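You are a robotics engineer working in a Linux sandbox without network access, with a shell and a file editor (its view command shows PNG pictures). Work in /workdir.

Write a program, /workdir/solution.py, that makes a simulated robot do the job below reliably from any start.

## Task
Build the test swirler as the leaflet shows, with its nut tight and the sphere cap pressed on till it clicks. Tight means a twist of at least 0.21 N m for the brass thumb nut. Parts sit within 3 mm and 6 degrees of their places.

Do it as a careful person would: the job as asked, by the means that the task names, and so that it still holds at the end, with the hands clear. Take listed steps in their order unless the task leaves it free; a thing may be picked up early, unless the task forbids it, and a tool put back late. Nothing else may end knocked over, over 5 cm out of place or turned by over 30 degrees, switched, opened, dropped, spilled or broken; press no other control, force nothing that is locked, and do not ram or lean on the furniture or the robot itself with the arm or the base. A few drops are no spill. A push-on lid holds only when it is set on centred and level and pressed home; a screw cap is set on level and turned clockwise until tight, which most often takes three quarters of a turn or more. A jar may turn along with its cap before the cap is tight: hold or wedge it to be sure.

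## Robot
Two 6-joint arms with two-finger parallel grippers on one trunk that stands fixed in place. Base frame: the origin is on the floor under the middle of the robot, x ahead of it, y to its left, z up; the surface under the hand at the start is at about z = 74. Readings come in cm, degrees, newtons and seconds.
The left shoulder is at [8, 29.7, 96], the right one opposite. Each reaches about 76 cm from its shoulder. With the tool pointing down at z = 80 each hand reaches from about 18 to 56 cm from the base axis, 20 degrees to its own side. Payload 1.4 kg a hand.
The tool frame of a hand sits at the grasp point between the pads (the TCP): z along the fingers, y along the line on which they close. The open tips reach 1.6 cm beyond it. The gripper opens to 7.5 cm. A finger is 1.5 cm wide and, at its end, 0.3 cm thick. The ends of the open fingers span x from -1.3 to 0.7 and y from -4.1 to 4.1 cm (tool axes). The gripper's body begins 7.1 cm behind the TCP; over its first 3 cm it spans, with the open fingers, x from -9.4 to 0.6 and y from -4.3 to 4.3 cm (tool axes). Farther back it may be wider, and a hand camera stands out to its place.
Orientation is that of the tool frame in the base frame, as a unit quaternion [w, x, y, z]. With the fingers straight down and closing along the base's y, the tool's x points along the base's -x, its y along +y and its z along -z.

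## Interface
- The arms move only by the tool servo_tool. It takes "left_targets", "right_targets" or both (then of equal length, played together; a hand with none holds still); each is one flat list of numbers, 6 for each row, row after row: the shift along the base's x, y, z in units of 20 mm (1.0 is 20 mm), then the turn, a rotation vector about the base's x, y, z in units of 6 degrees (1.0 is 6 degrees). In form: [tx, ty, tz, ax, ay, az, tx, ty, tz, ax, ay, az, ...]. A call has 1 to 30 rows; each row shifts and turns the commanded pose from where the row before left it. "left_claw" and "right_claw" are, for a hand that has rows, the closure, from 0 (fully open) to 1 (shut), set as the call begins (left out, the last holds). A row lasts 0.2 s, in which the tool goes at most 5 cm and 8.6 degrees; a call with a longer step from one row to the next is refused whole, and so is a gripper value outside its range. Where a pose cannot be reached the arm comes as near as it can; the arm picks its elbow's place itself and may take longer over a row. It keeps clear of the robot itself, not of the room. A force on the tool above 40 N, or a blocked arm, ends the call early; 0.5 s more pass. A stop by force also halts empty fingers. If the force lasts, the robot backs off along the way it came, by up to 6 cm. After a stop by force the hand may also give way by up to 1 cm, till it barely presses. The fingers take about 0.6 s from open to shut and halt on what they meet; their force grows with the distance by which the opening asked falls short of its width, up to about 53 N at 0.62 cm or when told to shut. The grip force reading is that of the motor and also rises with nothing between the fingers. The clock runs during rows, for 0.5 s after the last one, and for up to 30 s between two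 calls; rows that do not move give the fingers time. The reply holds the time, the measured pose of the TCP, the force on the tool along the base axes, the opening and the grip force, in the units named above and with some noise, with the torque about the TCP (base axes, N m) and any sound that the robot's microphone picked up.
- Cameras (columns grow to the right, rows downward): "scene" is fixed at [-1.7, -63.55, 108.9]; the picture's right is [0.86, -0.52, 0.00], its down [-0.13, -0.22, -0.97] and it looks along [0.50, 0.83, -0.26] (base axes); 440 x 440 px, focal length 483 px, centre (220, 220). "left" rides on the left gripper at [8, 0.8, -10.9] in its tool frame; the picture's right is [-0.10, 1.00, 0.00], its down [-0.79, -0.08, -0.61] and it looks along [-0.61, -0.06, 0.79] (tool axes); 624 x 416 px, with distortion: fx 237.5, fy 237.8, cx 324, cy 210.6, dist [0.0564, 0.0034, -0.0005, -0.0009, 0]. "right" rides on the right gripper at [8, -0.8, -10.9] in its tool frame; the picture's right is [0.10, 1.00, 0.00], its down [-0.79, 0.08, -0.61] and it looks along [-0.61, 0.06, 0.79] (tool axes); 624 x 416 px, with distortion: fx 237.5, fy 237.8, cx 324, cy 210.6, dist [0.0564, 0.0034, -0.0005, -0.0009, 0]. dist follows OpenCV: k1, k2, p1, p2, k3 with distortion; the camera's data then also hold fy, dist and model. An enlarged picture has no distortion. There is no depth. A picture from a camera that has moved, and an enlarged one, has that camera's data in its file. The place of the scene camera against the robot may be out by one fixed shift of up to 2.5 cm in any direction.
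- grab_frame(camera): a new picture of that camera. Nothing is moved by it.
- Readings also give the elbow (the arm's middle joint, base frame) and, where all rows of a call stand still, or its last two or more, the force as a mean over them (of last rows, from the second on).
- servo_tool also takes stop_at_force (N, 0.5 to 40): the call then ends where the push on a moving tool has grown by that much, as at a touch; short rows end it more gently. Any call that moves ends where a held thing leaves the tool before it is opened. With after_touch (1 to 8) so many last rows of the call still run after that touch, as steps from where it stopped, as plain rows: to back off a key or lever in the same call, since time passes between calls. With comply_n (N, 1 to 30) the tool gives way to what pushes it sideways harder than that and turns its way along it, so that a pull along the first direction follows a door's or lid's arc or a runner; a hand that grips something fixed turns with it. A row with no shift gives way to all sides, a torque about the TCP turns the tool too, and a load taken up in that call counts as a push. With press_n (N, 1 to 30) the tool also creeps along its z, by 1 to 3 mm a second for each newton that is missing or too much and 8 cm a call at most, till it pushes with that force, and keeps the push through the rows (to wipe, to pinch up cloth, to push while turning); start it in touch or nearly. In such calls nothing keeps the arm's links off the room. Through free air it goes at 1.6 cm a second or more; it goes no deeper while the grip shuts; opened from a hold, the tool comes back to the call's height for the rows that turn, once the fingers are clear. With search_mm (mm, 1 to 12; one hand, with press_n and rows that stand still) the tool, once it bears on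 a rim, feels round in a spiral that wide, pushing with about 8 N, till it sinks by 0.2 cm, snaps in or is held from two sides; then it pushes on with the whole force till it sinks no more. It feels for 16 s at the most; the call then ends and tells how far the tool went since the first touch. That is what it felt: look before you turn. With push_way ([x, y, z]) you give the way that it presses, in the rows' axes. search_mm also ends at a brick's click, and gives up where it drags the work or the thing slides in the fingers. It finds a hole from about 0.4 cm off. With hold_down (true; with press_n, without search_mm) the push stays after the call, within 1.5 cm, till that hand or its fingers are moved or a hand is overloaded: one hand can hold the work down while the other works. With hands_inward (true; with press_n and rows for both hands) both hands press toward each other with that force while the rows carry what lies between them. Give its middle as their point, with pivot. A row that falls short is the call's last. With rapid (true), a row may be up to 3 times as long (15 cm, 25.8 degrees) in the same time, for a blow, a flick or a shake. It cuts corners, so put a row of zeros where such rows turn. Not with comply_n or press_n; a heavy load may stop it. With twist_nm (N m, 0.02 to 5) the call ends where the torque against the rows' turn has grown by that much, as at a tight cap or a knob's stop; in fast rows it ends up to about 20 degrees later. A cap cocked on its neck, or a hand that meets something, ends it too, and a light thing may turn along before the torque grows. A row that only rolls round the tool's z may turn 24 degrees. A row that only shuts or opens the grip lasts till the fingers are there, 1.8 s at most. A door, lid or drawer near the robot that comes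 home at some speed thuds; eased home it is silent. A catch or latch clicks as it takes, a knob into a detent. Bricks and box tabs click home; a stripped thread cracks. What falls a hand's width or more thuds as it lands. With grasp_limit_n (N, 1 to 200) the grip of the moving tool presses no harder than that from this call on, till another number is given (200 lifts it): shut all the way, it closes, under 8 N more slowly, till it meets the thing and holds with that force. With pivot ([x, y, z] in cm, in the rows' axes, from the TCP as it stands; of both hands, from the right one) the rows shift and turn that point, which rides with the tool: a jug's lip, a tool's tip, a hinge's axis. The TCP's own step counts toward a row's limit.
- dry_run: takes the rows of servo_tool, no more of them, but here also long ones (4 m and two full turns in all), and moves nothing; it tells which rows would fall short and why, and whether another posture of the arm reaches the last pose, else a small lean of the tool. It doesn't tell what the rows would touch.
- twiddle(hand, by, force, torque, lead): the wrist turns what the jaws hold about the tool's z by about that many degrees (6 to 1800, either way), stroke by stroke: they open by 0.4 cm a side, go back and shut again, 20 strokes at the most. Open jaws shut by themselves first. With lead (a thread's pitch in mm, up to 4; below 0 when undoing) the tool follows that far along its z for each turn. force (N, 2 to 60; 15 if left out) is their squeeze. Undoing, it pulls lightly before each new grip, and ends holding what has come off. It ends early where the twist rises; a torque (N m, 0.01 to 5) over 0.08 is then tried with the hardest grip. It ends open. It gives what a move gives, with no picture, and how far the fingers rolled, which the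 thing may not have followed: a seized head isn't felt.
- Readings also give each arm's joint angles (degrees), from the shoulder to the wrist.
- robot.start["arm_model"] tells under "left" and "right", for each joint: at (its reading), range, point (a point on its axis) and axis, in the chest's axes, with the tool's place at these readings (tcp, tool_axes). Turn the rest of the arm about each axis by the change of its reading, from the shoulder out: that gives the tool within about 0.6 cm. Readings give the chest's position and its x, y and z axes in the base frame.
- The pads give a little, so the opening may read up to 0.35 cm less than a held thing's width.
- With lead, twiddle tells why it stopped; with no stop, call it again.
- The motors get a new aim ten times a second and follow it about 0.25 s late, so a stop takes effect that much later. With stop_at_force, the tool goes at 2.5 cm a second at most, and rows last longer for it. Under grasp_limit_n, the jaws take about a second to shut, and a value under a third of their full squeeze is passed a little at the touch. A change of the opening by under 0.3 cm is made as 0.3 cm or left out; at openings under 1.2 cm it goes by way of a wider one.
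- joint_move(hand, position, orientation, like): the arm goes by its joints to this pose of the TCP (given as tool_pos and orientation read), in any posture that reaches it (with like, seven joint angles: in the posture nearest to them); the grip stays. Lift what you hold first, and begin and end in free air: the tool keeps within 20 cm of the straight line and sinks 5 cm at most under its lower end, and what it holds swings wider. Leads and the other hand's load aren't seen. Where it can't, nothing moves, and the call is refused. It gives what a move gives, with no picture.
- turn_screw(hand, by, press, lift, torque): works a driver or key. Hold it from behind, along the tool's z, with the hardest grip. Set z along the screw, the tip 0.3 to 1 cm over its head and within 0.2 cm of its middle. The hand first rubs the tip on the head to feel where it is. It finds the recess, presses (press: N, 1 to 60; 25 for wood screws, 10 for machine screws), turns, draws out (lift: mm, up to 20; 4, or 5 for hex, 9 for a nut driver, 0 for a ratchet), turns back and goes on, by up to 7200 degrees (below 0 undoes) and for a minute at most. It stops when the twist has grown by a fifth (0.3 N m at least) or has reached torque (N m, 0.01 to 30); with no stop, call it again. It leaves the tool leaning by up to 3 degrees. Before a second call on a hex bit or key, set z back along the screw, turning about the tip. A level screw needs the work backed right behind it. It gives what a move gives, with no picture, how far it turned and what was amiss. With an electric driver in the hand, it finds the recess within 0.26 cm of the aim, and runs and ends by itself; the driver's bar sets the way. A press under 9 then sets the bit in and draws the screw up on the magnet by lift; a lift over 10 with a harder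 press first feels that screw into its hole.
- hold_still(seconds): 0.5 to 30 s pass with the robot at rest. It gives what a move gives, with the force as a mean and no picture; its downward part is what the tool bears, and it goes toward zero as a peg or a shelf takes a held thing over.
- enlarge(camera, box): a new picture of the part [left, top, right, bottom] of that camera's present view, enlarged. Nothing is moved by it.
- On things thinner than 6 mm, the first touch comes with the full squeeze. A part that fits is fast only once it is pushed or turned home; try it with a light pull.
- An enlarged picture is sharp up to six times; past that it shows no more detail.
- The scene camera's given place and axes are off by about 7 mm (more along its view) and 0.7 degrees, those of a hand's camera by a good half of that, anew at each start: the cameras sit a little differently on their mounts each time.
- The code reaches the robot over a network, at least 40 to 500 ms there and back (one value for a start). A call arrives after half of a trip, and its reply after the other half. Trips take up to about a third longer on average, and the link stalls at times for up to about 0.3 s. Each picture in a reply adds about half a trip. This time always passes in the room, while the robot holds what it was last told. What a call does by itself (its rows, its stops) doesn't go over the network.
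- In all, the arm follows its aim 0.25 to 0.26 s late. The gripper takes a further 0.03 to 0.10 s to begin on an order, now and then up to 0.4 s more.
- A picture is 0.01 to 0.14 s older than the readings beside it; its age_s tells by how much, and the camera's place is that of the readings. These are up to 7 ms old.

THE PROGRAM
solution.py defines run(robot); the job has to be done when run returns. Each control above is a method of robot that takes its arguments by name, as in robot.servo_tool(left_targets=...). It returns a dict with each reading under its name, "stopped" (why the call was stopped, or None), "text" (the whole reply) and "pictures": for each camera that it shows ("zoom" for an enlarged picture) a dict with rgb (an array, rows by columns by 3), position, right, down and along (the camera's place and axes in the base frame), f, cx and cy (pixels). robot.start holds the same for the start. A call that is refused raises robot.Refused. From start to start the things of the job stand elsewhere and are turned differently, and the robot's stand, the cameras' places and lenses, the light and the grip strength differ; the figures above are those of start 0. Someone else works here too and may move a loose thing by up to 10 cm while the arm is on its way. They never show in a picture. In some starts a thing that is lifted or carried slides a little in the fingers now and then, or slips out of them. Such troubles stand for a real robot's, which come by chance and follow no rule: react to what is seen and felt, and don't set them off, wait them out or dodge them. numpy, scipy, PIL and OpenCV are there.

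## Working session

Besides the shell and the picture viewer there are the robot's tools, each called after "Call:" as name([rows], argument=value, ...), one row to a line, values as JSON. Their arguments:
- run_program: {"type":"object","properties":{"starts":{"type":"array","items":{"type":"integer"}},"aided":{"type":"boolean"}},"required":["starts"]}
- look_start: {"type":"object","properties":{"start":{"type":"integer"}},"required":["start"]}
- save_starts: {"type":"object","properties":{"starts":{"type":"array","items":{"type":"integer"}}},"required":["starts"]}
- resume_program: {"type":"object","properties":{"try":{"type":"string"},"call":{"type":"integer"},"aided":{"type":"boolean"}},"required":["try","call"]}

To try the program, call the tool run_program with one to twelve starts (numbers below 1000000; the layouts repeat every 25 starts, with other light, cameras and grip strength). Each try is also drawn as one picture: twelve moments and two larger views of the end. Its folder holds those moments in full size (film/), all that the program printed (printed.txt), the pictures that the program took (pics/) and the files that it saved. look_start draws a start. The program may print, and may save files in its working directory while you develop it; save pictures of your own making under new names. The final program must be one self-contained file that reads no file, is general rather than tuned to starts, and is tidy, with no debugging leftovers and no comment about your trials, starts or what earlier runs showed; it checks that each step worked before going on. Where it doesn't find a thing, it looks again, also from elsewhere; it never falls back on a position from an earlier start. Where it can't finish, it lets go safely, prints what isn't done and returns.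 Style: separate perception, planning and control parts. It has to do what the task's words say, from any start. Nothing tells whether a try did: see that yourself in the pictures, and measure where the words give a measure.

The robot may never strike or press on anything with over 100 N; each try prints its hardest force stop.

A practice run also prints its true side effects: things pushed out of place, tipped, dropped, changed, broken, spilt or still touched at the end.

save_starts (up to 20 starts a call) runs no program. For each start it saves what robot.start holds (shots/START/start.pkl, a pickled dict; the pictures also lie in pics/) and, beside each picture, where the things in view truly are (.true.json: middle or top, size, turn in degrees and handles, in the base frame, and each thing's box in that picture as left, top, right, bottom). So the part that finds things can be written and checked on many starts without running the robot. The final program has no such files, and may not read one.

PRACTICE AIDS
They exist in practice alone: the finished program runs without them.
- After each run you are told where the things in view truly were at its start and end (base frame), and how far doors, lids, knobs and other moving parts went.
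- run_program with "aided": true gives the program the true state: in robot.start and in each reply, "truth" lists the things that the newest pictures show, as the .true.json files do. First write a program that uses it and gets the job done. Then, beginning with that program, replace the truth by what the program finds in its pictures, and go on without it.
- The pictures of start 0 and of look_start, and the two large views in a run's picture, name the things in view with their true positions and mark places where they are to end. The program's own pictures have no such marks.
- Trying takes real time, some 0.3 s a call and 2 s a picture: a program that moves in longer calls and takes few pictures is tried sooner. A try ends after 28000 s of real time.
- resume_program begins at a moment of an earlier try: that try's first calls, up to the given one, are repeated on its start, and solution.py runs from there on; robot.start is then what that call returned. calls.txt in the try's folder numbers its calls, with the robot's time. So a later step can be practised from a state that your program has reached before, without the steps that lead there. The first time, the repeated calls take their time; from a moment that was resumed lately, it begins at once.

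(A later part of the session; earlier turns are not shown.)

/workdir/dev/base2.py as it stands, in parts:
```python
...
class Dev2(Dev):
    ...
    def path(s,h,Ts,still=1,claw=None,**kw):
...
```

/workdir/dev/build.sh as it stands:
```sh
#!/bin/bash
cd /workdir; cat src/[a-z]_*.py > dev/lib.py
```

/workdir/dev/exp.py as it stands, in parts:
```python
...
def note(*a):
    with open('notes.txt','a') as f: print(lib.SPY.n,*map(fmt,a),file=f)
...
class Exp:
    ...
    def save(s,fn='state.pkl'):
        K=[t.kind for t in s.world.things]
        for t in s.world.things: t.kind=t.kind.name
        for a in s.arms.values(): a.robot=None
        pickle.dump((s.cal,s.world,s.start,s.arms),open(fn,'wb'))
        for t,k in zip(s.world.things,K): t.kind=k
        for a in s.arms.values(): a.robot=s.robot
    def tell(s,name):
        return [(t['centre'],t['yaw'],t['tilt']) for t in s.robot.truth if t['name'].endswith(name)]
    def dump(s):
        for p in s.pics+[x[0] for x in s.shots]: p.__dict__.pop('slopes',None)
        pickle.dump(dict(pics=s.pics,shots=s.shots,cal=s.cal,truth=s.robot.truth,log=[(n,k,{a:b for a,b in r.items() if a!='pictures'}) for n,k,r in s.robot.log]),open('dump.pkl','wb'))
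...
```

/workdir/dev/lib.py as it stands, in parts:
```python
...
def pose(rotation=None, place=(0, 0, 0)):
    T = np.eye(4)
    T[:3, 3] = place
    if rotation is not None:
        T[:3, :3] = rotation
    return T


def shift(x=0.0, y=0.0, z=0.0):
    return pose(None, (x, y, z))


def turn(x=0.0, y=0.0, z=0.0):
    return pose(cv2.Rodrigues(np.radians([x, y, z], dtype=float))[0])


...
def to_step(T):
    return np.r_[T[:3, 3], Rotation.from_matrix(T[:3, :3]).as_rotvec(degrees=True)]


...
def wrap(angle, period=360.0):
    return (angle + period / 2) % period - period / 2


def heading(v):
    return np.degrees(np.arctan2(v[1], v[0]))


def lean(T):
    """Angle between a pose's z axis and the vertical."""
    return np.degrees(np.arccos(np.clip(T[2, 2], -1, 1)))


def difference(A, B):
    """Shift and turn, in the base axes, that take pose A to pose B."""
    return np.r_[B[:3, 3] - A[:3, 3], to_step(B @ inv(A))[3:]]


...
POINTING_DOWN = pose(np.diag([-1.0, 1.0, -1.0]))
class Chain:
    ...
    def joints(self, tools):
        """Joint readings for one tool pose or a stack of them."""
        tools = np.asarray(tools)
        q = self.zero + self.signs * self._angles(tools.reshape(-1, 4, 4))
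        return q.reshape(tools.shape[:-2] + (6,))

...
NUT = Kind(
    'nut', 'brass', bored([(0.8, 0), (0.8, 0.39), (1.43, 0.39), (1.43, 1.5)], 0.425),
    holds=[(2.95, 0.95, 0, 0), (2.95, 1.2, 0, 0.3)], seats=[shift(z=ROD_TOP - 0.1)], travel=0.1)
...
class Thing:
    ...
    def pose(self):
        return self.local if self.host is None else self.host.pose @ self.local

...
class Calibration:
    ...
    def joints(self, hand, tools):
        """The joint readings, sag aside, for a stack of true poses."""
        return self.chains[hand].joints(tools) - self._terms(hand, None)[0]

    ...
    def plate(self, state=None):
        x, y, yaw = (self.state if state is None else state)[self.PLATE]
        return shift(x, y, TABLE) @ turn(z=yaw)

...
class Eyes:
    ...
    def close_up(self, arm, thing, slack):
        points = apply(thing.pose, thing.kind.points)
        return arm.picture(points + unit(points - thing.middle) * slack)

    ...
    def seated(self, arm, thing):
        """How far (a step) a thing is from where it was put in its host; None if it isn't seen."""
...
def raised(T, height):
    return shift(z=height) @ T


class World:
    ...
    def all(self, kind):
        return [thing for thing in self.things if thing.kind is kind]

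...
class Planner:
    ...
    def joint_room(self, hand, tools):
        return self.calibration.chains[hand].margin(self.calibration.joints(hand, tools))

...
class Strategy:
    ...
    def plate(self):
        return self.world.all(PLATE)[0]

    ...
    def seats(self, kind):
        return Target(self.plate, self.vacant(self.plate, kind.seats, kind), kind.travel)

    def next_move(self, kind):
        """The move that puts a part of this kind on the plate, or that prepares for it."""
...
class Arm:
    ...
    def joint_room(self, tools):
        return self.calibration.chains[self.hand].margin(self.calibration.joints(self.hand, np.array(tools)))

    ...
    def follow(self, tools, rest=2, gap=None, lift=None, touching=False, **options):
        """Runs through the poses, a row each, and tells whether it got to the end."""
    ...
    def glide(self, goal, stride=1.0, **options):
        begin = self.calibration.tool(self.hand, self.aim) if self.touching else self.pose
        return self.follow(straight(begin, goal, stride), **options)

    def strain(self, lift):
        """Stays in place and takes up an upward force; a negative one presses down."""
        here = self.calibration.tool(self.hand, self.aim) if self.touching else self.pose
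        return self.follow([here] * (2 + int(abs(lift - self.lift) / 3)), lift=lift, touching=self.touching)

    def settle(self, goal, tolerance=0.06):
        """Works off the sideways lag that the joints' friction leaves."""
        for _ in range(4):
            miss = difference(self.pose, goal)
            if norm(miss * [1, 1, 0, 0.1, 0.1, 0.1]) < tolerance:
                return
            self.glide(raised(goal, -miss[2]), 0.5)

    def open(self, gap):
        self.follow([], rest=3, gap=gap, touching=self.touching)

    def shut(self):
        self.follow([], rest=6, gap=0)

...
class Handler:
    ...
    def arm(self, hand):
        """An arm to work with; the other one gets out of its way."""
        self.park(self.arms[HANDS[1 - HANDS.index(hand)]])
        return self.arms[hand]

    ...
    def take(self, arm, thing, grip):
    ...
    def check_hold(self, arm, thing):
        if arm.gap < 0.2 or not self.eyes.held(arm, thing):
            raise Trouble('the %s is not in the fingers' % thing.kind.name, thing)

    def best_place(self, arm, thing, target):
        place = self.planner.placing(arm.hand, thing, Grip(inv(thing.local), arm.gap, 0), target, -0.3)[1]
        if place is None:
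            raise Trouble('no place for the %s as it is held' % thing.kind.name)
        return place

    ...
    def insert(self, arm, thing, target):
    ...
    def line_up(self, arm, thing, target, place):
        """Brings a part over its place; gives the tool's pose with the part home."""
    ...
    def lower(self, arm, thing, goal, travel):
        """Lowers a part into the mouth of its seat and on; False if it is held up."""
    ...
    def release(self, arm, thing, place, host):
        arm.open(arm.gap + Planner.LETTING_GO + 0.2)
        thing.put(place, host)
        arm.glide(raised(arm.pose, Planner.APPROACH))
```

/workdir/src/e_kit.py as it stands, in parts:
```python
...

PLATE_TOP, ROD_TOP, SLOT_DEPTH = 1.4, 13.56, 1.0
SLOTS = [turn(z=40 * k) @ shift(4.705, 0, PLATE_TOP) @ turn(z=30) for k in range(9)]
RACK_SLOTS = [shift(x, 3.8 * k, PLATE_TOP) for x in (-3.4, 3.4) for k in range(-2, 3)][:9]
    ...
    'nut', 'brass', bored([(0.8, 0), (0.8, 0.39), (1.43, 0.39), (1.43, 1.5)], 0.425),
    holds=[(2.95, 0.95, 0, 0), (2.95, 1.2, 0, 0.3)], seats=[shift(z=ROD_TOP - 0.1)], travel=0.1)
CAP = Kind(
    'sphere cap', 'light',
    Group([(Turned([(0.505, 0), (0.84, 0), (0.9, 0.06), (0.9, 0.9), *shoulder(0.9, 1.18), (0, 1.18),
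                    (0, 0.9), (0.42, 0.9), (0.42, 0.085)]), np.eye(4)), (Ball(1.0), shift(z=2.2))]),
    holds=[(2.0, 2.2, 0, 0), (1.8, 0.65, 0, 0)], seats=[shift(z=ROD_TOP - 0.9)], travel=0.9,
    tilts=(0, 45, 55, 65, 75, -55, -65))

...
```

Call:
resume_program(try="016_start8", call=369, aided=true)

```text
start 8: the program ran to its end; ended at 1240 s after 76 calls; force stops 0; side effects: none; picture: runs/017_start8/film.png
truly, at the start (base frame, cm): swirler back plate middle [49.9, 7.2, 80.8], turned 87.0 degrees; swirler vane middle [45.6, 31.1, 76.5], turned -95.0 degrees; swirler vane middle [45.1, 24.3, 76.5], turned -95.0 degrees; swirler vane middle [49.4, 30.8, 76.5], turned -95.0 degrees; swirler vane middle [48.9, 24.0, 76.5], turned -95.0 degrees; swirler vane middle [53.2, 30.5, 76.5], turned -95.0 degrees; swirler vane middle [52.6, 23.7, 76.5], turned -95.0 degrees; swirler vane middle [57.0, 30.1, 76.5], turned -95.0 degrees; swirler vane middle [56.4, 23.4, 76.5], turned -95.0 degrees; swirler vane middle [60.8, 29.8, 76.5], turned -95.0 degrees; swirler hub middle [37.9, 31.3, 76.7], turned 37.0 degrees; swirler shroud middle [39.3, -15.8, 76.0], turned 36.0 degrees; neck plug middle [32.6, 17.8, 75.1], turned 135.0 degrees; clamp collar middle [53.3, -9.5, 74.4], turned 34.0 degrees; brass thumb nut middle [31.1, 7.1, 74.7], turned -154.0 degrees; sphere cap middle [37.2, 2.4, 75.0], turned 76.0 degrees
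truly, at the end (base frame, cm): swirler back plate middle [44.0, 12.2, 80.8], turned -169.0 degrees; swirler vane middle [48.7, 11.5, 76.5], turned -159.0 degrees; swirler vane middle [40.9, 8.6, 76.5], turned 81.0 degrees; swirler vane middle [48.2, 14.6, 76.5], turned -119.0 degrees; swirler vane middle [39.9, 14.5, 76.5], turned 1.0 degrees; swirler vane middle [42.4, 16.6, 76.5], turned -39.0 degrees; swirler vane middle [47.1, 8.7, 76.5], turned -19.0 degrees; swirler vane middle [45.7, 16.7, 76.5], turned 101.0 degrees; swirler vane middle [44.1, 7.5, 76.5], turned 121.0 degrees; swirler vane middle [39.4, 11.3, 76.5], turned -140.0 degrees; swirler hub middle [44.0, 12.3, 78.1], turned -49.0 degrees; swirler shroud middle [44.1, 12.2, 80.0], turned 58.0 degrees; neck plug middle [44.1, 12.2, 82.6], turned 126.0 degrees; clamp collar middle [44.1, 12.2, 84.1], turned 6.0 degrees; brass thumb nut middle [44.0, 12.2, 85.9], turned -30.0 degrees; sphere cap middle [37.2, 2.4, 75.0], turned 76.0 degrees
```

```bash
cd /workdir; diff <(head -369 runs/016_start8/calls.txt) <(head -369 runs/017_start8/calls.txt) | head -3; sed -n '/local/,$p' runs/017_start8/notes.txt; ls runs/017_start8/*.pkl
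```

```text
45 local [-0.03 -0.06 1.90 155.65 -90.24 -0.30]
47   fit back plate 0.56 1168 [0.03 0.03 -0.06 -0.17 0.80 -0.00]
48   fit held nut 0.74 327 [-0.01 0.00 0.02 -0.09 0.13 0.00]
52 -1.20 [-0.04 -0.03 -0.95 -0.22 0.04 -0.06] [-0.1, -0.3, -0.6] [([44.1, 12.3, 87.2], -65.0, 1)] low a turn about the tool's z of: [200.0, -40.0]
chest position: [-0.01, -0.01, 95.99]
chest axes: [[1.0, 0.0, 0.0], [0.0, 1.0, 0.0], [0.0, 0.0, 1.0]]
54 -2 [-0.03 -0.02 -1.86 -0.18 0.24 -0.04] [0.1, -0.4, -0.6] [([44.1, 12.3, 86.3], -65.0, 1)] low a turn about the tool's z of: [200.0, -40.0]
chest position: [-0.01, -0.01, 95.99]
chest axes: [[1.0, 0.0, 0.0], [0.0, 1.0, 0.0], [0.0, 0.0, 1.0]]
56 -2.50 [-0.07 -0.08 -2.21 -0.30 0.21 -0.06] [1.0, -0.2, 2.4] [([44.0, 12.2, 86.0], -65.0, 0)] urn about the tool's z of: [200.0, -40.0]
chest position: [-0.01, -0.01, 95.99]
chest axes: [[1.0, 0.0, 0.0001], [0.0, 1.0, 0.0], [-0.0001, 0.0, 1.0]]
58 -3 [-0.06 -0.08 -2.22 -0.36 0.21 -0.07] [2.1, -0.1, 5.2] [([44.0, 12.2, 86.0], -65.0, 0)] urn about the tool's z of: [200.0, -40.0]
chest position: [-0.02, -0.01, 95.99]
chest axes: [[1.0, 0.0, 0.0001], [0.0, 1.0, 0.0], [-0.0001, 0.0, 1.0]]
60 -3.50 [-0.07 -0.08 -2.26 -0.58 0.21 -0.04] [4.2, -0.4, 7.7] [([44.0, 12.2, 86.0], -65.0, 0)] urn about the tool's z of: [200.0, -40.0]
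chest position: [-0.02, -0.01, 95.99]
chest axes: [[1.0, 0.0, 0.0001], [0.0, 1.0, 0.0], [-0.0001, 0.0, 1.0]]
61 clock: 762.2
left_tool_pos: [44.47, 12.38, 86.57]
left_orientation: [-0.003, 0.885, 0.465, -0.014]
left_ft_force: [-0.9, 0.0, 0.3]
left_mean force: [-0.86, 0.28, 0.88]
left_ft_torque: [0.0, 0.01, 0.06]
left_finger_gap: 4.51
left_finger_force: 0.1
left_joint angles: [30.1, 37.0, 0.0, 81.5, 62.8, 88.8, -94.4]
left_elbow: [21.5, 21.0, 117.08]
right_tool_pos: [25.96, -28.78, 98.21]
right_orientation: [0.027, 0.029, 0.999, 0.021]
right_ft_force: [0.2, 0.3, -0.2]
right_mean force: [0.12, 0.09, -0.06]
right_ft_torque: [-0.03, -0.01, 0.02]
right_finger_gap: 3.08
right_finger_force: 0.2
right_joint angles: [0.7, -9.1, 0.0, 112.1, 73.9, 87.7, 4.0]
right_elbow: [3.8, -30.0, 122.11]
chest position: [-0.01, -0.01, 95.99]
chest axes: [[1.0, 0.0, 0.0], [0.0, 1.0, 0.0], [0.0, 0.0, 1.0]]
fingers rolled: 180.0
strokes: 2
62 [0.19 -0.05 -2.74 -1.31 0.02 -179.49] [([44.0, 12.2, 85.9], 115.0, 0)] [([44.0, 12.2, 80.8], -169.0, 0)]
63 clock: 837.2
left_tool_pos: [44.16, 12.38, 85.76]
left_orientation: [-0.002, 0.959, 0.282, -0.018]
left_ft_force: [0.8, 0.6, 0.5]
left_mean force: [0.03, -0.1, -0.01]
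left_ft_torque: [0.03, 0.02, -0.01]
left_finger_gap: 7.5
left_finger_force: 0.0
left_joint angles: [29.6, 33.6, 0.0, 88.7, 59.3, 88.7, -117.7]
left_elbow: [20.5, 21.79, 117.99]
right_tool_pos: [25.96, -28.78, 98.24]
right_orientation: [0.027, 0.029, 0.999, 0.022]
right_ft_force: [0.2, -0.3, -1.3]
right_mean force: [0.0, 0.01, 0.06]
right_ft_torque: [-0.01, -0.03, -0.01]
right_finger_gap: 3.08
right_finger_force: 0.1
right_joint angles: [0.7, -9.2, 0.0, 112.1, 73.9, 87.7, 4.0]
right_elbow: [3.8, -30.0, 122.11]
chest position: [-0.01, -0.01, 95.99]
chest axes: [[1.0, 0.0, 0.0], [0.0, 1.0, 0.0], [0.0, 0.0, 1.0]]
fingers rolled: 35.0
strokes: 3
64 [-0.10 -0.01 -3.51 1.69 -0.21 157.70] [([44.0, 12.2, 85.9], 84.0, 0)] [([44.0, 12.2, 80.8], -169.0, 0)]
65 clock: 909.4
left_tool_pos: [44.1, 12.47, 85.43]
left_orientation: [0.006, 0.914, 0.406, -0.014]
left_ft_force: [-0.2, 0.2, 1.3]
left_mean force: [-0.22, -0.48, -0.2]
left_ft_torque: [0.0, -0.01, -0.01]
left_finger_gap: 7.5
left_finger_force: 0.1
left_joint angles: [29.9, 34.9, 0.0, 87.4, 58.0, 88.3, -102.2]
left_elbow: [20.8, 21.5, 117.62]
right_tool_pos: [25.95, -28.76, 98.23]
right_orientation: [0.027, 0.029, 0.999, 0.022]
right_ft_force: [0.6, -0.1, -0.1]
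right_mean force: [0.38, -0.21, 0.03]
right_ft_torque: [-0.01, -0.01, 0.0]
right_finger_gap: 3.08
right_finger_force: 0.0
right_joint angles: [0.7, -9.2, 0.0, 112.1, 73.9, 87.6, 4.0]
right_elbow: [3.8, -30.0, 122.11]
chest position: [-0.01, -0.01, 95.99]
chest axes: [[1.0, 0.0, 0.0], [0.0, 1.0, 0.0], [0.0, 0.0, 1.0]]
fingers rolled: 27.0
strokes: 3
66 [-0.17 0.04 -3.87 0.56 1.18 172.83] [([44.0, 12.2, 85.9], 61.0, 0)] [([44.0, 12.2, 80.8], -169.0, 0)]
67 clock: 977.8
left_tool_pos: [44.07, 12.29, 84.72]
left_orientation: [-0.004, 0.823, 0.568, -0.016]
left_ft_force: [0.5, 0.1, 0.4]
left_mean force: [0.21, -0.13, 0.15]
left_ft_torque: [0.03, 0.01, 0.0]
left_finger_gap: 7.5
left_finger_force: 0.1
left_joint angles: [30.3, 39.8, 0.0, 81.0, 60.3, 88.5, -80.5]
left_elbow: [22.29, 20.48, 116.3]
right_tool_pos: [25.95, -28.75, 98.23]
right_orientation: [0.027, 0.029, 0.999, 0.022]
right_ft_force: [0.0, 0.2, 0.4]
right_mean force: [-0.03, -0.22, -0.04]
right_ft_torque: [0.03, -0.01, 0.02]
right_finger_gap: 3.08
right_finger_force: 0.0
right_joint angles: [0.7, -9.3, 0.0, 112.2, 73.9, 87.6, 4.0]
right_elbow: [3.8, -30.0, 122.11]
chest position: [-0.01, -0.01, 95.99]
chest axes: [[1.0, 0.0, 0.0], [0.0, 1.0, 0.0], [0.0, 0.0, 1.0]]
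fingers rolled: 31.0
strokes: 3
68 [-0.19 -0.19 -4.61 -1.46 -0.43 -165.74] [([44.0, 12.2, 85.9], 33.0, 0)] [([44.0, 12.2, 80.8], -169.0, 0)]
69 clock: 1040.1
left_tool_pos: [43.94, 12.16, 84.41]
left_orientation: [-0.002, 0.864, 0.504, -0.012]
left_ft_force: [1.5, 0.0, 0.3]
left_mean force: [1.65, -1.17, 0.06]
left_ft_torque: [-0.04, -0.01, 0.02]
left_finger_gap: 7.5
left_finger_force: 0.0
left_joint angles: [30.8, 38.2, 0.0, 84.6, 58.0, 88.9, -88.7]
left_elbow: [21.7, 20.61, 116.71]
right_tool_pos: [25.95, -28.75, 98.23]
right_orientation: [0.028, 0.029, 0.999, 0.022]
right_ft_force: [0.7, 0.4, 0.0]
right_mean force: [0.06, -0.25, -0.11]
right_ft_torque: [-0.01, -0.02, 0.01]
right_finger_gap: 3.08
right_finger_force: 0.1
right_joint angles: [0.7, -9.3, 0.0, 112.2, 73.9, 87.6, 4.1]
right_elbow: [3.71, -29.99, 122.12]
chest position: [-0.01, -0.01, 95.99]
chest axes: [[1.0, 0.0, 0.0], [0.0, 1.0, 0.0], [0.0, 0.0, 1.0]]
fingers rolled: 64.0
strokes: 2
70 [-0.35 -0.28 -4.93 -0.73 -0.17 -174.50] [([44.0, 12.2, 85.9], -30.0, 0)] [([44.0, 12.2, 80.8], -169.0, 0)]
71 clock: 1111.5
left_tool_pos: [43.94, 12.04, 83.78]
left_orientation: [-0.001, 0.961, 0.277, -0.015]
left_ft_force: [-0.7, 0.0, 0.9]
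left_mean force: [-0.39, 0.57, 0.0]
left_ft_torque: [-0.01, -0.03, 0.0]
left_finger_gap: 7.48
left_finger_force: 0.0
left_joint angles: [30.3, 34.8, 0.0, 91.8, 54.8, 88.9, -117.6]
left_elbow: [20.72, 21.41, 117.7]
right_tool_pos: [25.95, -28.75, 98.23]
right_orientation: [0.028, 0.029, 0.999, 0.022]
right_ft_force: [-0.2, 0.4, -0.2]
right_mean force: [-0.01, -0.27, 0.13]
right_ft_torque: [0.0, -0.02, 0.01]
right_finger_gap: 3.08
right_finger_force: 0.1
right_joint angles: [0.7, -9.3, 0.0, 112.2, 73.9, 87.6, 4.1]
right_elbow: [3.71, -29.99, 122.12]
chest position: [-0.01, -0.01, 95.99]
chest axes: [[1.0, 0.0, 0.0], [0.0, 1.0, 0.0], [0.0, 0.0, 1.0]]
fingers rolled: 37.0
strokes: 3
72 [-0.37 -0.37 -5.50 1.15 -0.37 157.16] [([44.0, 12.2, 85.9], -30.0, 0)] [([44.0, 12.2, 80.8], -169.0, 0)]
73 clock: 1175.1
left_tool_pos: [43.86, 11.94, 82.74]
left_orientation: [-0.006, 0.841, 0.542, -0.012]
left_ft_force: [-0.1, -0.5, -0.6]
left_mean force: [0.87, -0.75, 0.11]
left_ft_torque: [-0.01, -0.02, 0.02]
left_finger_gap: 7.48
left_finger_force: 0.0
left_joint angles: [31.1, 40.9, 0.0, 84.2, 56.2, 89.0, -83.3]
left_elbow: [22.51, 20.01, 116.01]
right_tool_pos: [25.95, -28.75, 98.24]
right_orientation: [0.028, 0.029, 0.999, 0.022]
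right_ft_force: [-0.6, -0.2, -0.6]
right_mean force: [-0.05, -0.06, 0.11]
right_ft_torque: [0.0, -0.02, 0.01]
right_finger_gap: 3.08
right_finger_force: 0.1
right_joint angles: [0.7, -9.3, 0.0, 112.2, 73.9, 87.6, 4.1]
right_elbow: [3.71, -29.99, 122.12]
chest position: [-0.01, -0.01, 95.99]
chest axes: [[1.0, 0.0, 0.0], [0.0, 1.0, 0.0], [0.0, 0.0, 1.0]]
fingers rolled: 3.0
strokes: 3
74 [-0.47 -0.55 -6.61 -1.13 0.27 -169.35] [([44.0, 12.2, 85.9], -30.0, 0)] [([44.0, 12.2, 80.8], -169.0, 0)]
75 clock: 1239.5
left_tool_pos: [43.64, 11.85, 82.17]
left_orientation: [-0.007, 0.963, 0.271, -0.009]
left_ft_force: [-0.2, 0.2, 0.0]
left_mean force: [0.07, 0.01, 0.09]
left_ft_torque: [0.03, 0.0, -0.02]
left_finger_gap: 7.45
left_finger_force: 0.1
left_joint angles: [31.0, 35.9, 0.0, 94.0, 51.3, 89.8, -117.5]
left_elbow: [21.0, 20.98, 117.41]
right_tool_pos: [25.95, -28.74, 98.24]
right_orientation: [0.028, 0.029, 0.999, 0.022]
right_ft_force: [-0.2, -0.6, -0.1]
right_mean force: [0.03, -0.24, 0.0]
right_ft_torque: [0.0, -0.03, 0.0]
right_finger_gap: 3.08
right_finger_force: 0.1
right_joint angles: [0.7, -9.3, 0.0, 112.2, 73.9, 87.6, 4.1]
right_elbow: [3.71, -29.99, 122.12]
chest position: [-0.01, -0.01, 95.99]
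chest axes: [[1.0, 0.0, 0.0], [0.0, 1.0, 0.0], [0.0, 0.0, 1.0]]
fingers rolled: 14.0
strokes: 3
76 [-0.65 -0.51 -7.14 0.73 -1.57 156.41] [([44.0, 12.2, 85.9], -30.0, 0)] [([44.0, 12.2, 80.8], -169.0, 0)]
runs/017_start8/dump.pkl
runs/017_start8/s15.pkl
runs/017_start8/s36.pkl
runs/017_start8/s60.pkl
```

```bash
cd /workdir; cat > solution.py <<'E'
import sys; sys.path.insert(0,'/workdir/dev')
from exp import *
import traceback,time
def run(robot):
    e=Exp(robot,'/workdir/runs/017_start8/s60.pkl')
    try:
        nut=e.world.all(NUT)[0]; arm=e.arms['left']; P=0.125
        axis=shift(*nut.pose[:2,3]); z=arm.pose[2,3]
        note('foot',nut.pose[2,3]-74,'axis',axis[:2,3],e.S.plate.pose[:2,3])
        def tool(a,z): return axis@turn(z=a)@shift(z=z)@POINTING_DOWN
        angles=np.arange(-360,360,1.); q=e.cal.joints('left',np.array([tool(a,z) for a in angles])); 
        ok=e.plan.joint_room('left',np.array([tool(a,z) for a in angles]))>3
        now=heading(-arm.pose[:3,0]); i=int(now+360); lo=hi=i
        while ok[lo-1]: lo-=1
        while ok[hi+1]: hi+=1
        lo,hi=angles[lo],angles[hi]; note('range',lo,hi,now)
        arm.glide(raised(arm.pose,-.2),.3,touching=True)
        total=0
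        for k in range(14):
            n=int((now-lo)/8)+1; aa=np.linspace(now,lo,n+1)[1:]
            done=arm.follow([tool(a,z-.15-P*(now-a)/360) for a in aa],touching=True,twist_nm=0.25)
            turned=(now-heading(-arm.pose[:3,0]))%360; total+=turned; z-=P*turned/360
            e.eyes.close_up(arm,nut,1.5)
            note(k,done,'total',total,'dz',arm.pose[2,3]-z,arm.pose[:2,3]-axis[:2,3],arm.reply['left_ft_torque'],arm.reply['left_ft_force'],arm.gap,e.tell('brass thumb nut'),e.tell('plate'),e.tell('collar'))
            e.save('s%d.pkl'%e.robot.n)
            if not done: break
            arm.open(3.9)
            arm.follow([tool(a,z) for a in np.linspace(lo,hi,30)[1:]]); now=hi
            arm.settle(tool(hi,z),.1)
            arm.shut()
    except Exception: traceback.print_exc()
    e.dump()
E
```

```text
(no output)
```

Call:
resume_program(try="017_start8", call=429, aided=true)

```text
start 8: the program ran to its end; ended at 931 s after 65 calls; force stops 0; side effects: swirler nut is still touched; picture: runs/018_start8/film.png
truly, at the start (base frame, cm): swirler back plate middle [49.9, 7.2, 80.8], turned 87.0 degrees; swirler vane middle [45.6, 31.1, 76.5], turned -95.0 degrees; swirler vane middle [45.1, 24.3, 76.5], turned -95.0 degrees; swirler vane middle [49.4, 30.8, 76.5], turned -95.0 degrees; swirler vane middle [48.9, 24.0, 76.5], turned -95.0 degrees; swirler vane middle [53.2, 30.5, 76.5], turned -95.0 degrees; swirler vane middle [52.6, 23.7, 76.5], turned -95.0 degrees; swirler vane middle [57.0, 30.1, 76.5], turned -95.0 degrees; swirler vane middle [56.4, 23.4, 76.5], turned -95.0 degrees; swirler vane middle [60.8, 29.8, 76.5], turned -95.0 degrees; swirler hub middle [37.9, 31.3, 76.7], turned 37.0 degrees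; swirler shroud middle [39.3, -15.8, 76.0], turned 36.0 degrees; neck plug middle [32.6, 17.8, 75.1], turned 135.0 degrees; clamp collar middle [53.3, -9.5, 74.4], turned 34.0 degrees; brass thumb nut middle [31.1, 7.1, 74.7], turned -154.0 degrees; sphere cap middle [37.2, 2.4, 75.0], turned 76.0 degrees
truly, at the end (base frame, cm): swirler back plate middle [44.0, 12.2, 80.8], turned -169.0 degrees; swirler vane middle [41.0, 8.6, 76.5], turned 80.0 degrees; swirler vane middle [40.0, 14.5, 76.5], turned 0.0 degrees; swirler vane middle [47.1, 8.6, 76.5], turned -19.0 degrees; swirler vane middle [44.1, 7.5, 76.5], turned 121.0 degrees; swirler vane middle [39.4, 11.3, 76.5], turned -140.0 degrees; swirler shroud middle [43.9, 12.2, 80.0], turned 71.0 degrees; neck plug middle [44.0, 12.2, 82.5], turned 175.0 degrees; clamp collar middle [44.0, 12.3, 84.1], turned 52.0 degrees; brass thumb nut middle [44.1, 12.2, 85.2], turned -153.0 degrees; sphere cap middle [37.2, 2.4, 75.0], turned 76.0 degrees; vane holder middle [52.3, 27.1, 74.7], turned -94.0 degrees; rest button middle [39.1, -33.5, 76.3], turned -90.0 degrees; locating dowel middle [39.1, -38.5, 77.2], turned -90.0 degrees; short sphere post middle [44.3, -33.5, 77.7], turned -90.0 degrees; strap clamp middle [32.8, -45.7, 74.5], turned -90.0 degrees
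```

```bash
cd /workdir; cat runs/018_start8/notes.txt
```

```text
0 foot 11.14 axis [44.20 11.34] [44.09 11.40]
0 range -146.00 94.00 53.88
3 0 True total 199.32 dz 0.07 [0.01 0.03] [-0.14, 0.05, 0.0] [0.5, 0.2, 2.1] 2.86 [([44.0, 12.2, 85.9], 95.0, 0)] [([44.0, 12.2, 80.8], -169.0, 0)] [([44.0, 12.3, 84.1], 55.0, 0)]
10 1 True total 438.78 dz -0.12 [-0.28 -0.12] [-0.1, -0.05, 0.04] [0.0, -0.5, -0.1] 2.88 [([44.0, 12.2, 85.8], -145.0, 0)] [([44.0, 12.2, 80.8], -169.0, 0)] [([44.0, 12.3, 84.1], 55.0, 0)]
17 2 True total 678.35 dz -0.01 [-0.21 -0.11] [-0.18, -0.08, 0.03] [-2.6, 1.8, 0.0] 2.86 [([44.1, 12.2, 85.7], -23.0, 0)] [([44.0, 12.2, 80.8], -169.0, 0)] [([44.0, 12.3, 84.1], 55.0, 0)]
24 3 True total 917.56 dz 0.03 [-0.17 -0.11] [-0.23, -0.22, 0.02] [-0.6, 1.0, 1.0] 2.86 [([44.1, 12.2, 85.7], 98.0, 0)] [([44.0, 12.2, 80.8], -169.0, 0)] [([44.0, 12.3, 84.1], 55.0, 0)]
31 4 True total 1156.91 dz 0.05 [-0.25 -0.22] [-0.27, -0.22, 0.05] [-0.8, 1.1, 0.8] 2.88 [([44.1, 12.2, 85.6], -142.0, 0)] [([44.0, 12.2, 80.8], -169.0, 0)] [([44.0, 12.3, 84.1], 55.0, 0)]
38 5 True total 1396.11 dz 0.07 [-0.23 -0.17] [-0.25, -0.07, 0.03] [-0.3, 1.0, -0.5] 2.83 [([44.1, 12.2, 85.5], -21.0, 0)] [([44.0, 12.2, 80.8], -169.0, 0)] [([44.0, 12.3, 84.1], 55.0, 0)]
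45 6 True total 1635.57 dz 0.21 [-0.20 -0.09] [0.13, 0.15, 0.06] [1.1, -0.2, 0.9] 2.86 [([44.1, 12.2, 85.4], 100.0, 0)] [([44.0, 12.2, 80.8], -169.0, 0)] [([44.0, 12.3, 84.1], 55.0, 0)]
52 7 True total 1875.03 dz -0.05 [-0.22 -0.13] [-0.21, -0.09, -0.01] [1.5, -0.1, -0.3] 2.88 [([44.1, 12.2, 85.3], -139.0, 0)] [([44.0, 12.2, 80.8], -169.0, 0)] [([44.0, 12.3, 84.1], 55.0, 0)]
59 8 True total 2114.23 dz 0.04 [-0.23 -0.17] [-0.26, -0.01, 0.05] [0.7, 0.4, 1.1] 2.83 [([44.1, 12.2, 85.2], -19.0, 0)] [([44.0, 12.2, 80.8], -169.0, 0)] [([44.0, 12.3, 84.1], 55.0, 0)]
64 STOP stopped in row 19 (left hand): the torque grew by the amount asked; the commanded pose is now the measured one
65 9 False total 2248.48 dz 0.09 [0.05 -0.21] [-0.05, 0.19, -0.01] [-0.3, 1.4, 0.3] 2.86 [([44.1, 12.2, 85.2], -153.0, 0)] [([44.0, 12.2, 80.8], -169.0, 0)] [([44.0, 12.3, 84.1], 52.0, 0)]
```

```bash
cd /workdir; cat > solution.py <<'E'
import sys; sys.path.insert(0,'/workdir/dev')
from exp import *
import traceback,time
def run(robot):
    e=Exp(robot,'/workdir/runs/018_start8/s59.pkl')
    try:
        nut=e.world.all(NUT)[0]; arm=e.arms['left']; P=0.125
        axis=shift(44.1,11.3); z=arm.pose[2,3]
        def tool(a,z): return axis@turn(z=a)@shift(z=z)@POINTING_DOWN
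        lo,hi=-146,94
        arm.open(3.9)
        arm.follow([tool(a,z) for a in np.linspace(lo,hi,30)[1:]]); now=hi
        arm.settle(tool(hi,z),.1)
        arm.shut()
        def go(b):
            nonlocal now
            n=int((now-b)/8)+1; aa=np.linspace(now,b,n+1)[1:]
            arm.follow([tool(a,z-P*(hi-a)/360) for a in aa],touching=True,rest=3); now=b
            r=arm.reply; q=r['left_joint angles']
            qa=e.cal.chains['left'].joints(arm.aim)
            e.eyes.close_up(arm,nut,1.5) if (hi-b)%4==0 else 0
            note(hi-b,'lag',wrap(heading(-arm.pose[:3,0])-b),'J6',q[6]-qa[5],r['left_ft_torque'],r['left_ft_force'],[x[0][1] for x in (e.tell('brass thumb nut'),e.tell('plate'),e.tell('collar'))],[l for l in r['text'].split('\n') if 'sound' in l.lower() or 'hear' in l.lower()])
            return abs(r['left_ft_torque'][2])
        go(hi-60); go(hi-90)
        for b in np.arange(hi-96,hi-200,-2):
            if go(b)>1.0: break
    except Exception: traceback.print_exc()
    e.dump()
E
```

```text
(no output)
```

Call:
resume_program(try="018_start8", call=488, aided=true)

```text
start 8: the program ran to its end; ended at 1005 s after 86 calls; force stops 0; side effects: swirler nut is still touched; picture: runs/019_start8/film.png
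truly, at the start (base frame, cm): swirler back plate middle [49.9, 7.2, 80.8], turned 87.0 degrees; swirler vane middle [45.6, 31.1, 76.5], turned -95.0 degrees; swirler vane middle [45.1, 24.3, 76.5], turned -95.0 degrees; swirler vane middle [49.4, 30.8, 76.5], turned -95.0 degrees; swirler vane middle [48.9, 24.0, 76.5], turned -95.0 degrees; swirler vane middle [53.2, 30.5, 76.5], turned -95.0 degrees; swirler vane middle [52.6, 23.7, 76.5], turned -95.0 degrees; swirler vane middle [57.0, 30.1, 76.5], turned -95.0 degrees; swirler vane middle [56.4, 23.4, 76.5], turned -95.0 degrees; swirler vane middle [60.8, 29.8, 76.5], turned -95.0 degrees; swirler hub middle [37.9, 31.3, 76.7], turned 37.0 degrees; swirler shroud middle [39.3, -15.8, 76.0], turned 36.0 degrees; neck plug middle [32.6, 17.8, 75.1], turned 135.0 degrees; clamp collar middle [53.3, -9.5, 74.4], turned 34.0 degrees; brass thumb nut middle [31.1, 7.1, 74.7], turned -154.0 degrees; sphere cap middle [37.2, 2.4, 75.0], turned 76.0 degrees
truly, at the end (base frame, cm): swirler back plate middle [43.8, 11.9, 80.8], turned 180.0 degrees; swirler vane middle [40.2, 8.9, 76.5], turned 70.0 degrees; swirler vane middle [46.1, 7.8, 76.5], turned -30.0 degrees; swirler vane middle [42.9, 7.3, 76.5], turned 110.0 degrees; swirler vane middle [39.1, 12.0, 76.5], turned -150.0 degrees; swirler shroud middle [43.7, 11.9, 80.0], turned 59.0 degrees; neck plug middle [43.8, 11.9, 82.5], turned 160.0 degrees; clamp collar middle [43.8, 12.0, 84.0], turned 22.0 degrees; brass thumb nut middle [43.8, 11.9, 85.2], turned 148.0 degrees; sphere cap middle [37.2, 2.4, 75.0], turned 76.0 degrees; vane holder middle [52.3, 27.1, 74.7], turned -94.0 degrees; rest button middle [39.1, -33.5, 76.3], turned -90.0 degrees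; locating dowel middle [39.1, -38.5, 77.2], turned -90.0 degrees; short sphere post middle [44.3, -33.5, 77.7], turned -90.0 degrees; strap clamp middle [32.8, -45.7, 74.5], turned -90.0 degrees; rest button middle [44.3, -38.5, 76.3], turned -90.0 degrees
```

```bash
cd /workdir; cat runs/019_start8/notes.txt
```

```text
7 60 lag 1.05 J6 0.92 [0.21, 0.25, 0.1] [-0.2, 0.1, 0.1] [-78.0, -169.0, 55.0] []
8 90 lag 1.21 J6 0.97 [-0.12, -0.1, 0.11] [-1.3, 1.7, -0.2] [-107.0, -169.0, 54.0] []
10 96 lag 1.09 J6 0.85 [-0.05, -0.08, 0.11] [-1.6, 0.5, -0.2] [-114.0, -169.0, 54.0] []
11 98 lag 1.41 J6 1.18 [0.24, 0.1, 0.08] [0.0, 0.3, 0.8] [-115.0, -169.0, 54.0] []
13 100 lag 1.19 J6 1.00 [0.02, -0.06, 0.15] [-1.2, 0.6, 0.4] [-118.0, -169.0, 53.0] []
14 102 lag 1.06 J6 0.82 [0.19, 0.08, 0.07] [2.2, -1.0, 0.2] [-120.0, -169.0, 53.0] []
16 104 lag 1.41 J6 1.24 [0.01, 0.0, 0.09] [-0.3, -0.2, 0.3] [-121.0, -169.0, 53.0] []
17 106 lag 1.27 J6 1.15 [0.01, 0.11, 0.12] [2.3, -0.6, -0.1] [-123.0, -169.0, 53.0] []
19 108 lag 1.00 J6 0.87 [-0.04, -0.03, 0.08] [-0.9, 0.1, 0.3] [-126.0, -169.0, 52.0] []
20 110 lag 1.24 J6 0.98 [0.06, 0.05, 0.11] [1.6, -0.9, 0.7] [-127.0, -169.0, 52.0] []
22 112 lag 1.29 J6 1.10 [0.05, 0.1, 0.15] [1.6, -1.1, 0.6] [-129.0, -169.0, 52.0] []
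23 114 lag 1.41 J6 1.11 [-0.02, -0.04, 0.15] [-1.3, 1.2, 0.6] [-131.0, -169.0, 51.0] []
25 116 lag 1.25 J6 1.02 [-0.17, 0.09, 0.11] [0.2, 0.8, 0.1] [-133.0, -169.0, 51.0] []
26 118 lag 1.34 J6 1.13 [-0.17, 0.0, 0.15] [-1.8, 1.2, -0.3] [-135.0, -169.0, 51.0] []
28 120 lag 1.30 J6 1.05 [0.01, 0.02, 0.12] [-1.5, -0.1, 0.3] [-137.0, -169.0, 50.0] []
29 122 lag 1.61 J6 1.36 [-0.08, 0.06, 0.14] [-0.4, 0.5, -0.2] [-139.0, -169.0, 50.0] []
31 124 lag 1.60 J6 1.37 [-0.08, 0.02, 0.14] [-1.2, 0.2, -0.4] [-141.0, -169.0, 50.0] []
32 126 lag 1.58 J6 1.38 [-0.13, 0.07, 0.14] [-0.1, 0.2, -0.4] [-143.0, -169.0, 49.0] []
34 128 lag 1.69 J6 1.50 [-0.13, 0.0, 0.16] [-0.9, 2.0, 0.4] [-145.0, -169.0, 49.0] []
35 130 lag 1.66 J6 1.31 [-0.07, 0.04, 0.17] [0.6, 1.1, 0.1] [-147.0, -169.0, 49.0] []
37 132 lag 1.62 J6 1.42 [-0.14, 0.02, 0.14] [-1.0, 0.7, 0.3] [-149.0, -169.0, 48.0] []
38 134 lag 1.56 J6 1.44 [-0.06, 0.07, 0.14] [0.6, 1.1, -0.2] [-151.0, -169.0, 48.0] []
40 136 lag 1.73 J6 1.56 [-0.1, 0.05, 0.17] [1.1, -0.8, 1.5] [-153.0, -169.0, 48.0] []
41 138 lag 1.94 J6 1.67 [-0.11, 0.02, 0.17] [0.6, -0.2, 0.4] [-154.0, -169.0, 47.0] []
43 140 lag 1.70 J6 1.49 [-0.08, 0.04, 0.13] [1.8, -0.5, 0.1] [-157.0, -169.0, 47.0] []
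44 142 lag 1.88 J6 1.52 [-0.12, 0.06, 0.16] [-0.2, -0.3, 0.3] [-159.0, -169.0, 46.0] []
46 144 lag 1.92 J6 1.74 [-0.08, 0.09, 0.19] [1.2, 1.2, 0.1] [-160.0, -169.0, 46.0] []
47 146 lag 1.98 J6 1.66 [-0.1, -0.04, 0.22] [1.2, 0.6, 0.5] [-162.0, -169.0, 46.0] []
49 148 lag 1.80 J6 1.59 [-0.09, 0.03, 0.24] [1.2, -0.2, 1.0] [-164.0, -169.0, 45.0] []
50 150 lag 1.77 J6 1.62 [-0.13, 0.12, 0.17] [1.0, -0.5, -0.5] [-166.0, -169.0, 45.0] []
52 152 lag 1.99 J6 1.85 [0.03, -0.23, 0.22] [0.4, 0.0, -0.3] [-168.0, -169.0, 44.0] []
53 154 lag 2.09 J6 1.89 [0.02, -0.17, 0.21] [1.8, -0.2, 0.4] [-170.0, -170.0, 44.0] []
55 156 lag 2.13 J6 1.92 [-0.06, 0.06, 0.23] [1.8, -0.4, 0.1] [-172.0, -170.0, 43.0] []
56 158 lag 2.39 J6 2.17 [0.06, -0.22, 0.24] [1.4, -0.6, 0.0] [-174.0, -170.0, 43.0] []
58 160 lag 1.97 J6 1.81 [-0.1, -0.01, 0.22] [2.6, -0.5, 0.1] [-176.0, -170.0, 42.0] []
59 162 lag 2.07 J6 1.86 [-0.07, 0.1, 0.23] [1.7, 0.3, -1.0] [-178.0, -170.0, 42.0] []
61 164 lag 2.16 J6 2.01 [-0.04, -0.01, 0.25] [1.8, -0.1, -0.4] [-180.0, -170.0, 41.0] []
62 166 lag 2.25 J6 2.06 [-0.03, 0.06, 0.25] [1.8, -1.1, 0.1] [179.0, -170.0, 40.0] []
64 168 lag 2.16 J6 1.92 [-0.07, 0.19, 0.27] [1.6, -0.6, 0.6] [176.0, -170.0, 40.0] []
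65 170 lag 2.31 J6 1.98 [-0.06, 0.04, 0.29] [2.9, -1.2, 0.9] [175.0, -170.0, 39.0] []
67 172 lag 2.26 J6 2.05 [-0.06, 0.09, 0.28] [2.6, -0.1, 0.5] [173.0, -170.0, 39.0] []
68 174 lag 2.80 J6 2.52 [-0.11, -0.18, 0.28] [0.6, -0.7, 0.3] [171.0, -170.0, 38.0] []
70 176 lag 2.43 J6 2.29 [-0.08, -0.16, 0.28] [-0.2, -0.2, 0.6] [169.0, -170.0, 37.0] []
71 178 lag 2.72 J6 2.47 [-0.02, -0.24, 0.31] [0.7, -0.9, -0.6] [167.0, -171.0, 36.0] []
73 180 lag 2.47 J6 2.26 [0.02, -0.12, 0.29] [-1.1, 0.1, -0.1] [165.0, -171.0, 35.0] []
74 182 lag 3.06 J6 2.75 [-0.13, -0.16, 0.33] [1.5, 0.1, -0.1] [164.0, -171.0, 35.0] []
76 184 lag 2.73 J6 2.54 [-0.03, -0.23, 0.3] [1.0, -0.8, 0.7] [162.0, -172.0, 33.0] []
77 186 lag 2.20 J6 2.04 [-0.2, 0.01, 0.15] [-0.1, 1.4, -0.4] [159.0, -174.0, 31.0] []
79 188 lag 2.78 J6 2.65 [-0.11, -0.02, 0.36] [1.6, -1.1, -0.1] [158.0, -174.0, 30.0] []
80 190 lag 2.79 J6 2.66 [-0.11, -0.11, 0.3] [1.0, 0.4, -0.6] [156.0, -175.0, 29.0] []
82 192 lag 2.52 J6 2.38 [-0.18, -0.1, 0.29] [-0.7, 1.0, -0.3] [154.0, -176.0, 27.0] []
83 194 lag 2.90 J6 2.60 [-0.11, -0.23, 0.33] [-0.4, -0.4, -0.5] [153.0, -177.0, 26.0] []
85 196 lag 2.37 J6 2.43 [-0.06, -0.05, 0.32] [1.0, -0.6, -0.4] [150.0, -178.0, 24.0] []
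86 198 lag 1.86 J6 1.96 [0.01, 0.13, 0.29] [1.9, -1.3, 0.6] [148.0, 180.0, 22.0] []
```

```bash
cd /workdir; python3 - <<'E'
s=open('src/e_kit.py').read()
s=s.replace("""seats=[shift(z=ROD_TOP - 0.1)], travel=0.1)""","""seats=[shift(z=THREAD_TOP)], travel=ROD_TOP - THREAD_TOP,
    tilts=(0, 15, 25, 35, 42, 48))""")
s=s.replace("PLATE_TOP, ROD_TOP, SLOT_DEPTH = 1.4, 13.56, 1.0","PLATE_TOP, ROD_TOP, SLOT_DEPTH = 1.4, 13.56, 1.0\nTHREAD_TOP, NUT_HOME, PITCH = 11.25, 10.45, 0.125  # the nut slides down to THREAD_TOP")
s=s.replace("tilts=(0, 45, 55, 65, 75, -55, -65))","tilts=(0, 15, -15, 45, 55, 65, 87, -55, -65, -87))\nCAP_LYING = shift(z=1.0) @ turn(y=-87.4) @ shift(z=-2.2)")
open('src/e_kit.py','w').write(s)
E
./dev/build.sh; cat > solution.py <<'E'
import sys; sys.path.insert(0,'/workdir/dev')
from exp import *
import traceback,time
def extra(r): return [l for l in r['text'].split('\n') if not l.startswith(('left','right','chest','clock'))]
def run(robot):
    e=Exp(robot,'/workdir/runs/018_start8/s59.pkl')
    try:
        nut=e.world.all(NUT)[0]; arm=e.arms['left']; P=0.125
        axis=shift(44.1,11.3); z=arm.pose[2,3]
        def tool(a,z): return axis@turn(z=a)@shift(z=z)@POINTING_DOWN
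        lo,hi=-146,94
        arm.open(3.9)
        arm.follow([tool(a,z) for a in np.linspace(lo,hi,30)[1:]]); now=hi
        arm.settle(tool(hi,z),.1)
        arm.shut()
        def go(b):
            nonlocal now
            n=int((now-b)/8)+1; aa=np.linspace(now,b,n+1)[1:]
            arm.follow([tool(a,z-P*(hi-a)/360) for a in aa],touching=True,rest=3); now=b
            r=arm.reply; q=r['left_joint angles']
            qa=e.cal.chains['left'].joints(arm.aim)
            e.eyes.close_up(arm,nut,1.5)
            note(hi-b,'dz',arm.pose[2,3]-z,'J6',q[6]-qa[5],r['left_ft_torque'],r['left_ft_force'],[x[0][1] for x in (e.tell('brass thumb nut'),e.tell('plate'),e.tell('collar'))],extra(r))
            return abs(r['left_ft_torque'][2])
        go(hi-60); arm.strain(-15); go(hi-90)
        for b in np.arange(hi-110,lo,-12):
            if go(b)>1.0: break
        arm.strain(0)
        e.H.release(arm,nut,shift(z=-.8)@e.S.plate.pose@NUT.seats[0],e.S.plate)
        note('seated',e.eyes.seated(arm,nut),e.tell('brass thumb nut'))
        e.save('s%d.pkl'%e.robot.n)
        cap=e.world.all(CAP)[0]
        m=e.S.next_move(CAP); tr=m.transfer
        note('==',tr.thing.kind.name,tr.hand,tr.cost,'w',tr.grip.width,'lean',lean(tr.thing.pose@tr.grip.pose@POINTING_DOWN),lean(tr.grip.pose@POINTING_DOWN),'to',m.target.host and m.target.host.kind.name)
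        arm=e.H.arm(tr.hand); e.H.take(arm,cap,tr.grip)
        e.H.check_hold(arm,cap); note('local',to_step(cap.local))
        place=e.H.best_place(arm,cap,m.target)
        goal=e.H.line_up(arm,cap,m.target,place)
        arm.glide(raised(goal,2.2)); arm.glide(raised(goal,1.35),.4); arm.settle(raised(goal,1.35))
        np.save('goal.npy',goal); e.save('s%d.pkl'%e.robot.n)
        def tell(x):
            e.eyes.close_up(arm,cap,1.5); note(x,difference(goal,arm.pose),arm.reply[arm.hand+'_ft_force'],e.tell('sphere cap'),extra(arm.reply))
        tell('hover')
        for dz in (.6,.2,-.2):
            arm.glide(raised(goal,dz),.2,touching=True); tell(dz)
        for f in range(4,33,4):
            if not arm.strain(-f): break
            tell(f)
        arm.strain(0); tell(0)
        e.H.release(arm,cap,e.S.plate.pose@place,e.S.plate)
        note('seated',e.eyes.seated(arm,cap),e.tell('sphere cap'))
    except Exception: traceback.print_exc()
    e.dump()
E
```

```text
(no output)
```

Call:
resume_program(try="018_start8", call=488, aided=true)

```text
start 8: the program ran to its end; ended at 1009 s after 78 calls; force stops 0; side effects: none; picture: runs/020_start8/film.png
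truly, at the start (base frame, cm): swirler back plate middle [49.9, 7.2, 80.8], turned 87.0 degrees; swirler vane middle [45.6, 31.1, 76.5], turned -95.0 degrees; swirler vane middle [45.1, 24.3, 76.5], turned -95.0 degrees; swirler vane middle [49.4, 30.8, 76.5], turned -95.0 degrees; swirler vane middle [48.9, 24.0, 76.5], turned -95.0 degrees; swirler vane middle [53.2, 30.5, 76.5], turned -95.0 degrees; swirler vane middle [52.6, 23.7, 76.5], turned -95.0 degrees; swirler vane middle [57.0, 30.1, 76.5], turned -95.0 degrees; swirler vane middle [56.4, 23.4, 76.5], turned -95.0 degrees; swirler vane middle [60.8, 29.8, 76.5], turned -95.0 degrees; swirler hub middle [37.9, 31.3, 76.7], turned 37.0 degrees; swirler shroud middle [39.3, -15.8, 76.0], turned 36.0 degrees; neck plug middle [32.6, 17.8, 75.1], turned 135.0 degrees; clamp collar middle [53.3, -9.5, 74.4], turned 34.0 degrees; brass thumb nut middle [31.1, 7.1, 74.7], turned -154.0 degrees; sphere cap middle [37.2, 2.4, 75.0], turned 76.0 degrees
truly, at the end (base frame, cm): swirler back plate middle [44.1, 12.2, 80.8], turned -169.0 degrees; swirler vane middle [41.1, 8.6, 76.5], turned 81.0 degrees; swirler vane middle [40.0, 14.5, 76.5], turned 0.0 degrees; swirler vane middle [47.1, 8.6, 76.5], turned -19.0 degrees; swirler vane middle [44.1, 7.5, 76.5], turned 120.0 degrees; swirler vane middle [39.4, 11.4, 76.5], turned -140.0 degrees; swirler shroud middle [44.0, 12.2, 80.0], turned 71.0 degrees; neck plug middle [44.0, 12.2, 82.5], turned 173.0 degrees; clamp collar middle [44.1, 12.3, 84.0], turned 46.0 degrees; brass thumb nut middle [44.1, 12.2, 85.2], turned 135.0 degrees; sphere cap middle [44.1, 12.2, 88.2], turned 160.0 degrees; vane holder middle [52.3, 27.1, 74.7], turned -94.0 degrees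; rest button middle [39.1, -33.5, 76.3], turned -90.0 degrees; locating dowel middle [39.1, -38.5, 77.2], turned -90.0 degrees; short sphere post middle [44.3, -33.5, 77.7], turned -90.0 degrees; strap clamp middle [32.8, -45.7, 74.5], turned -90.0 degrees
```

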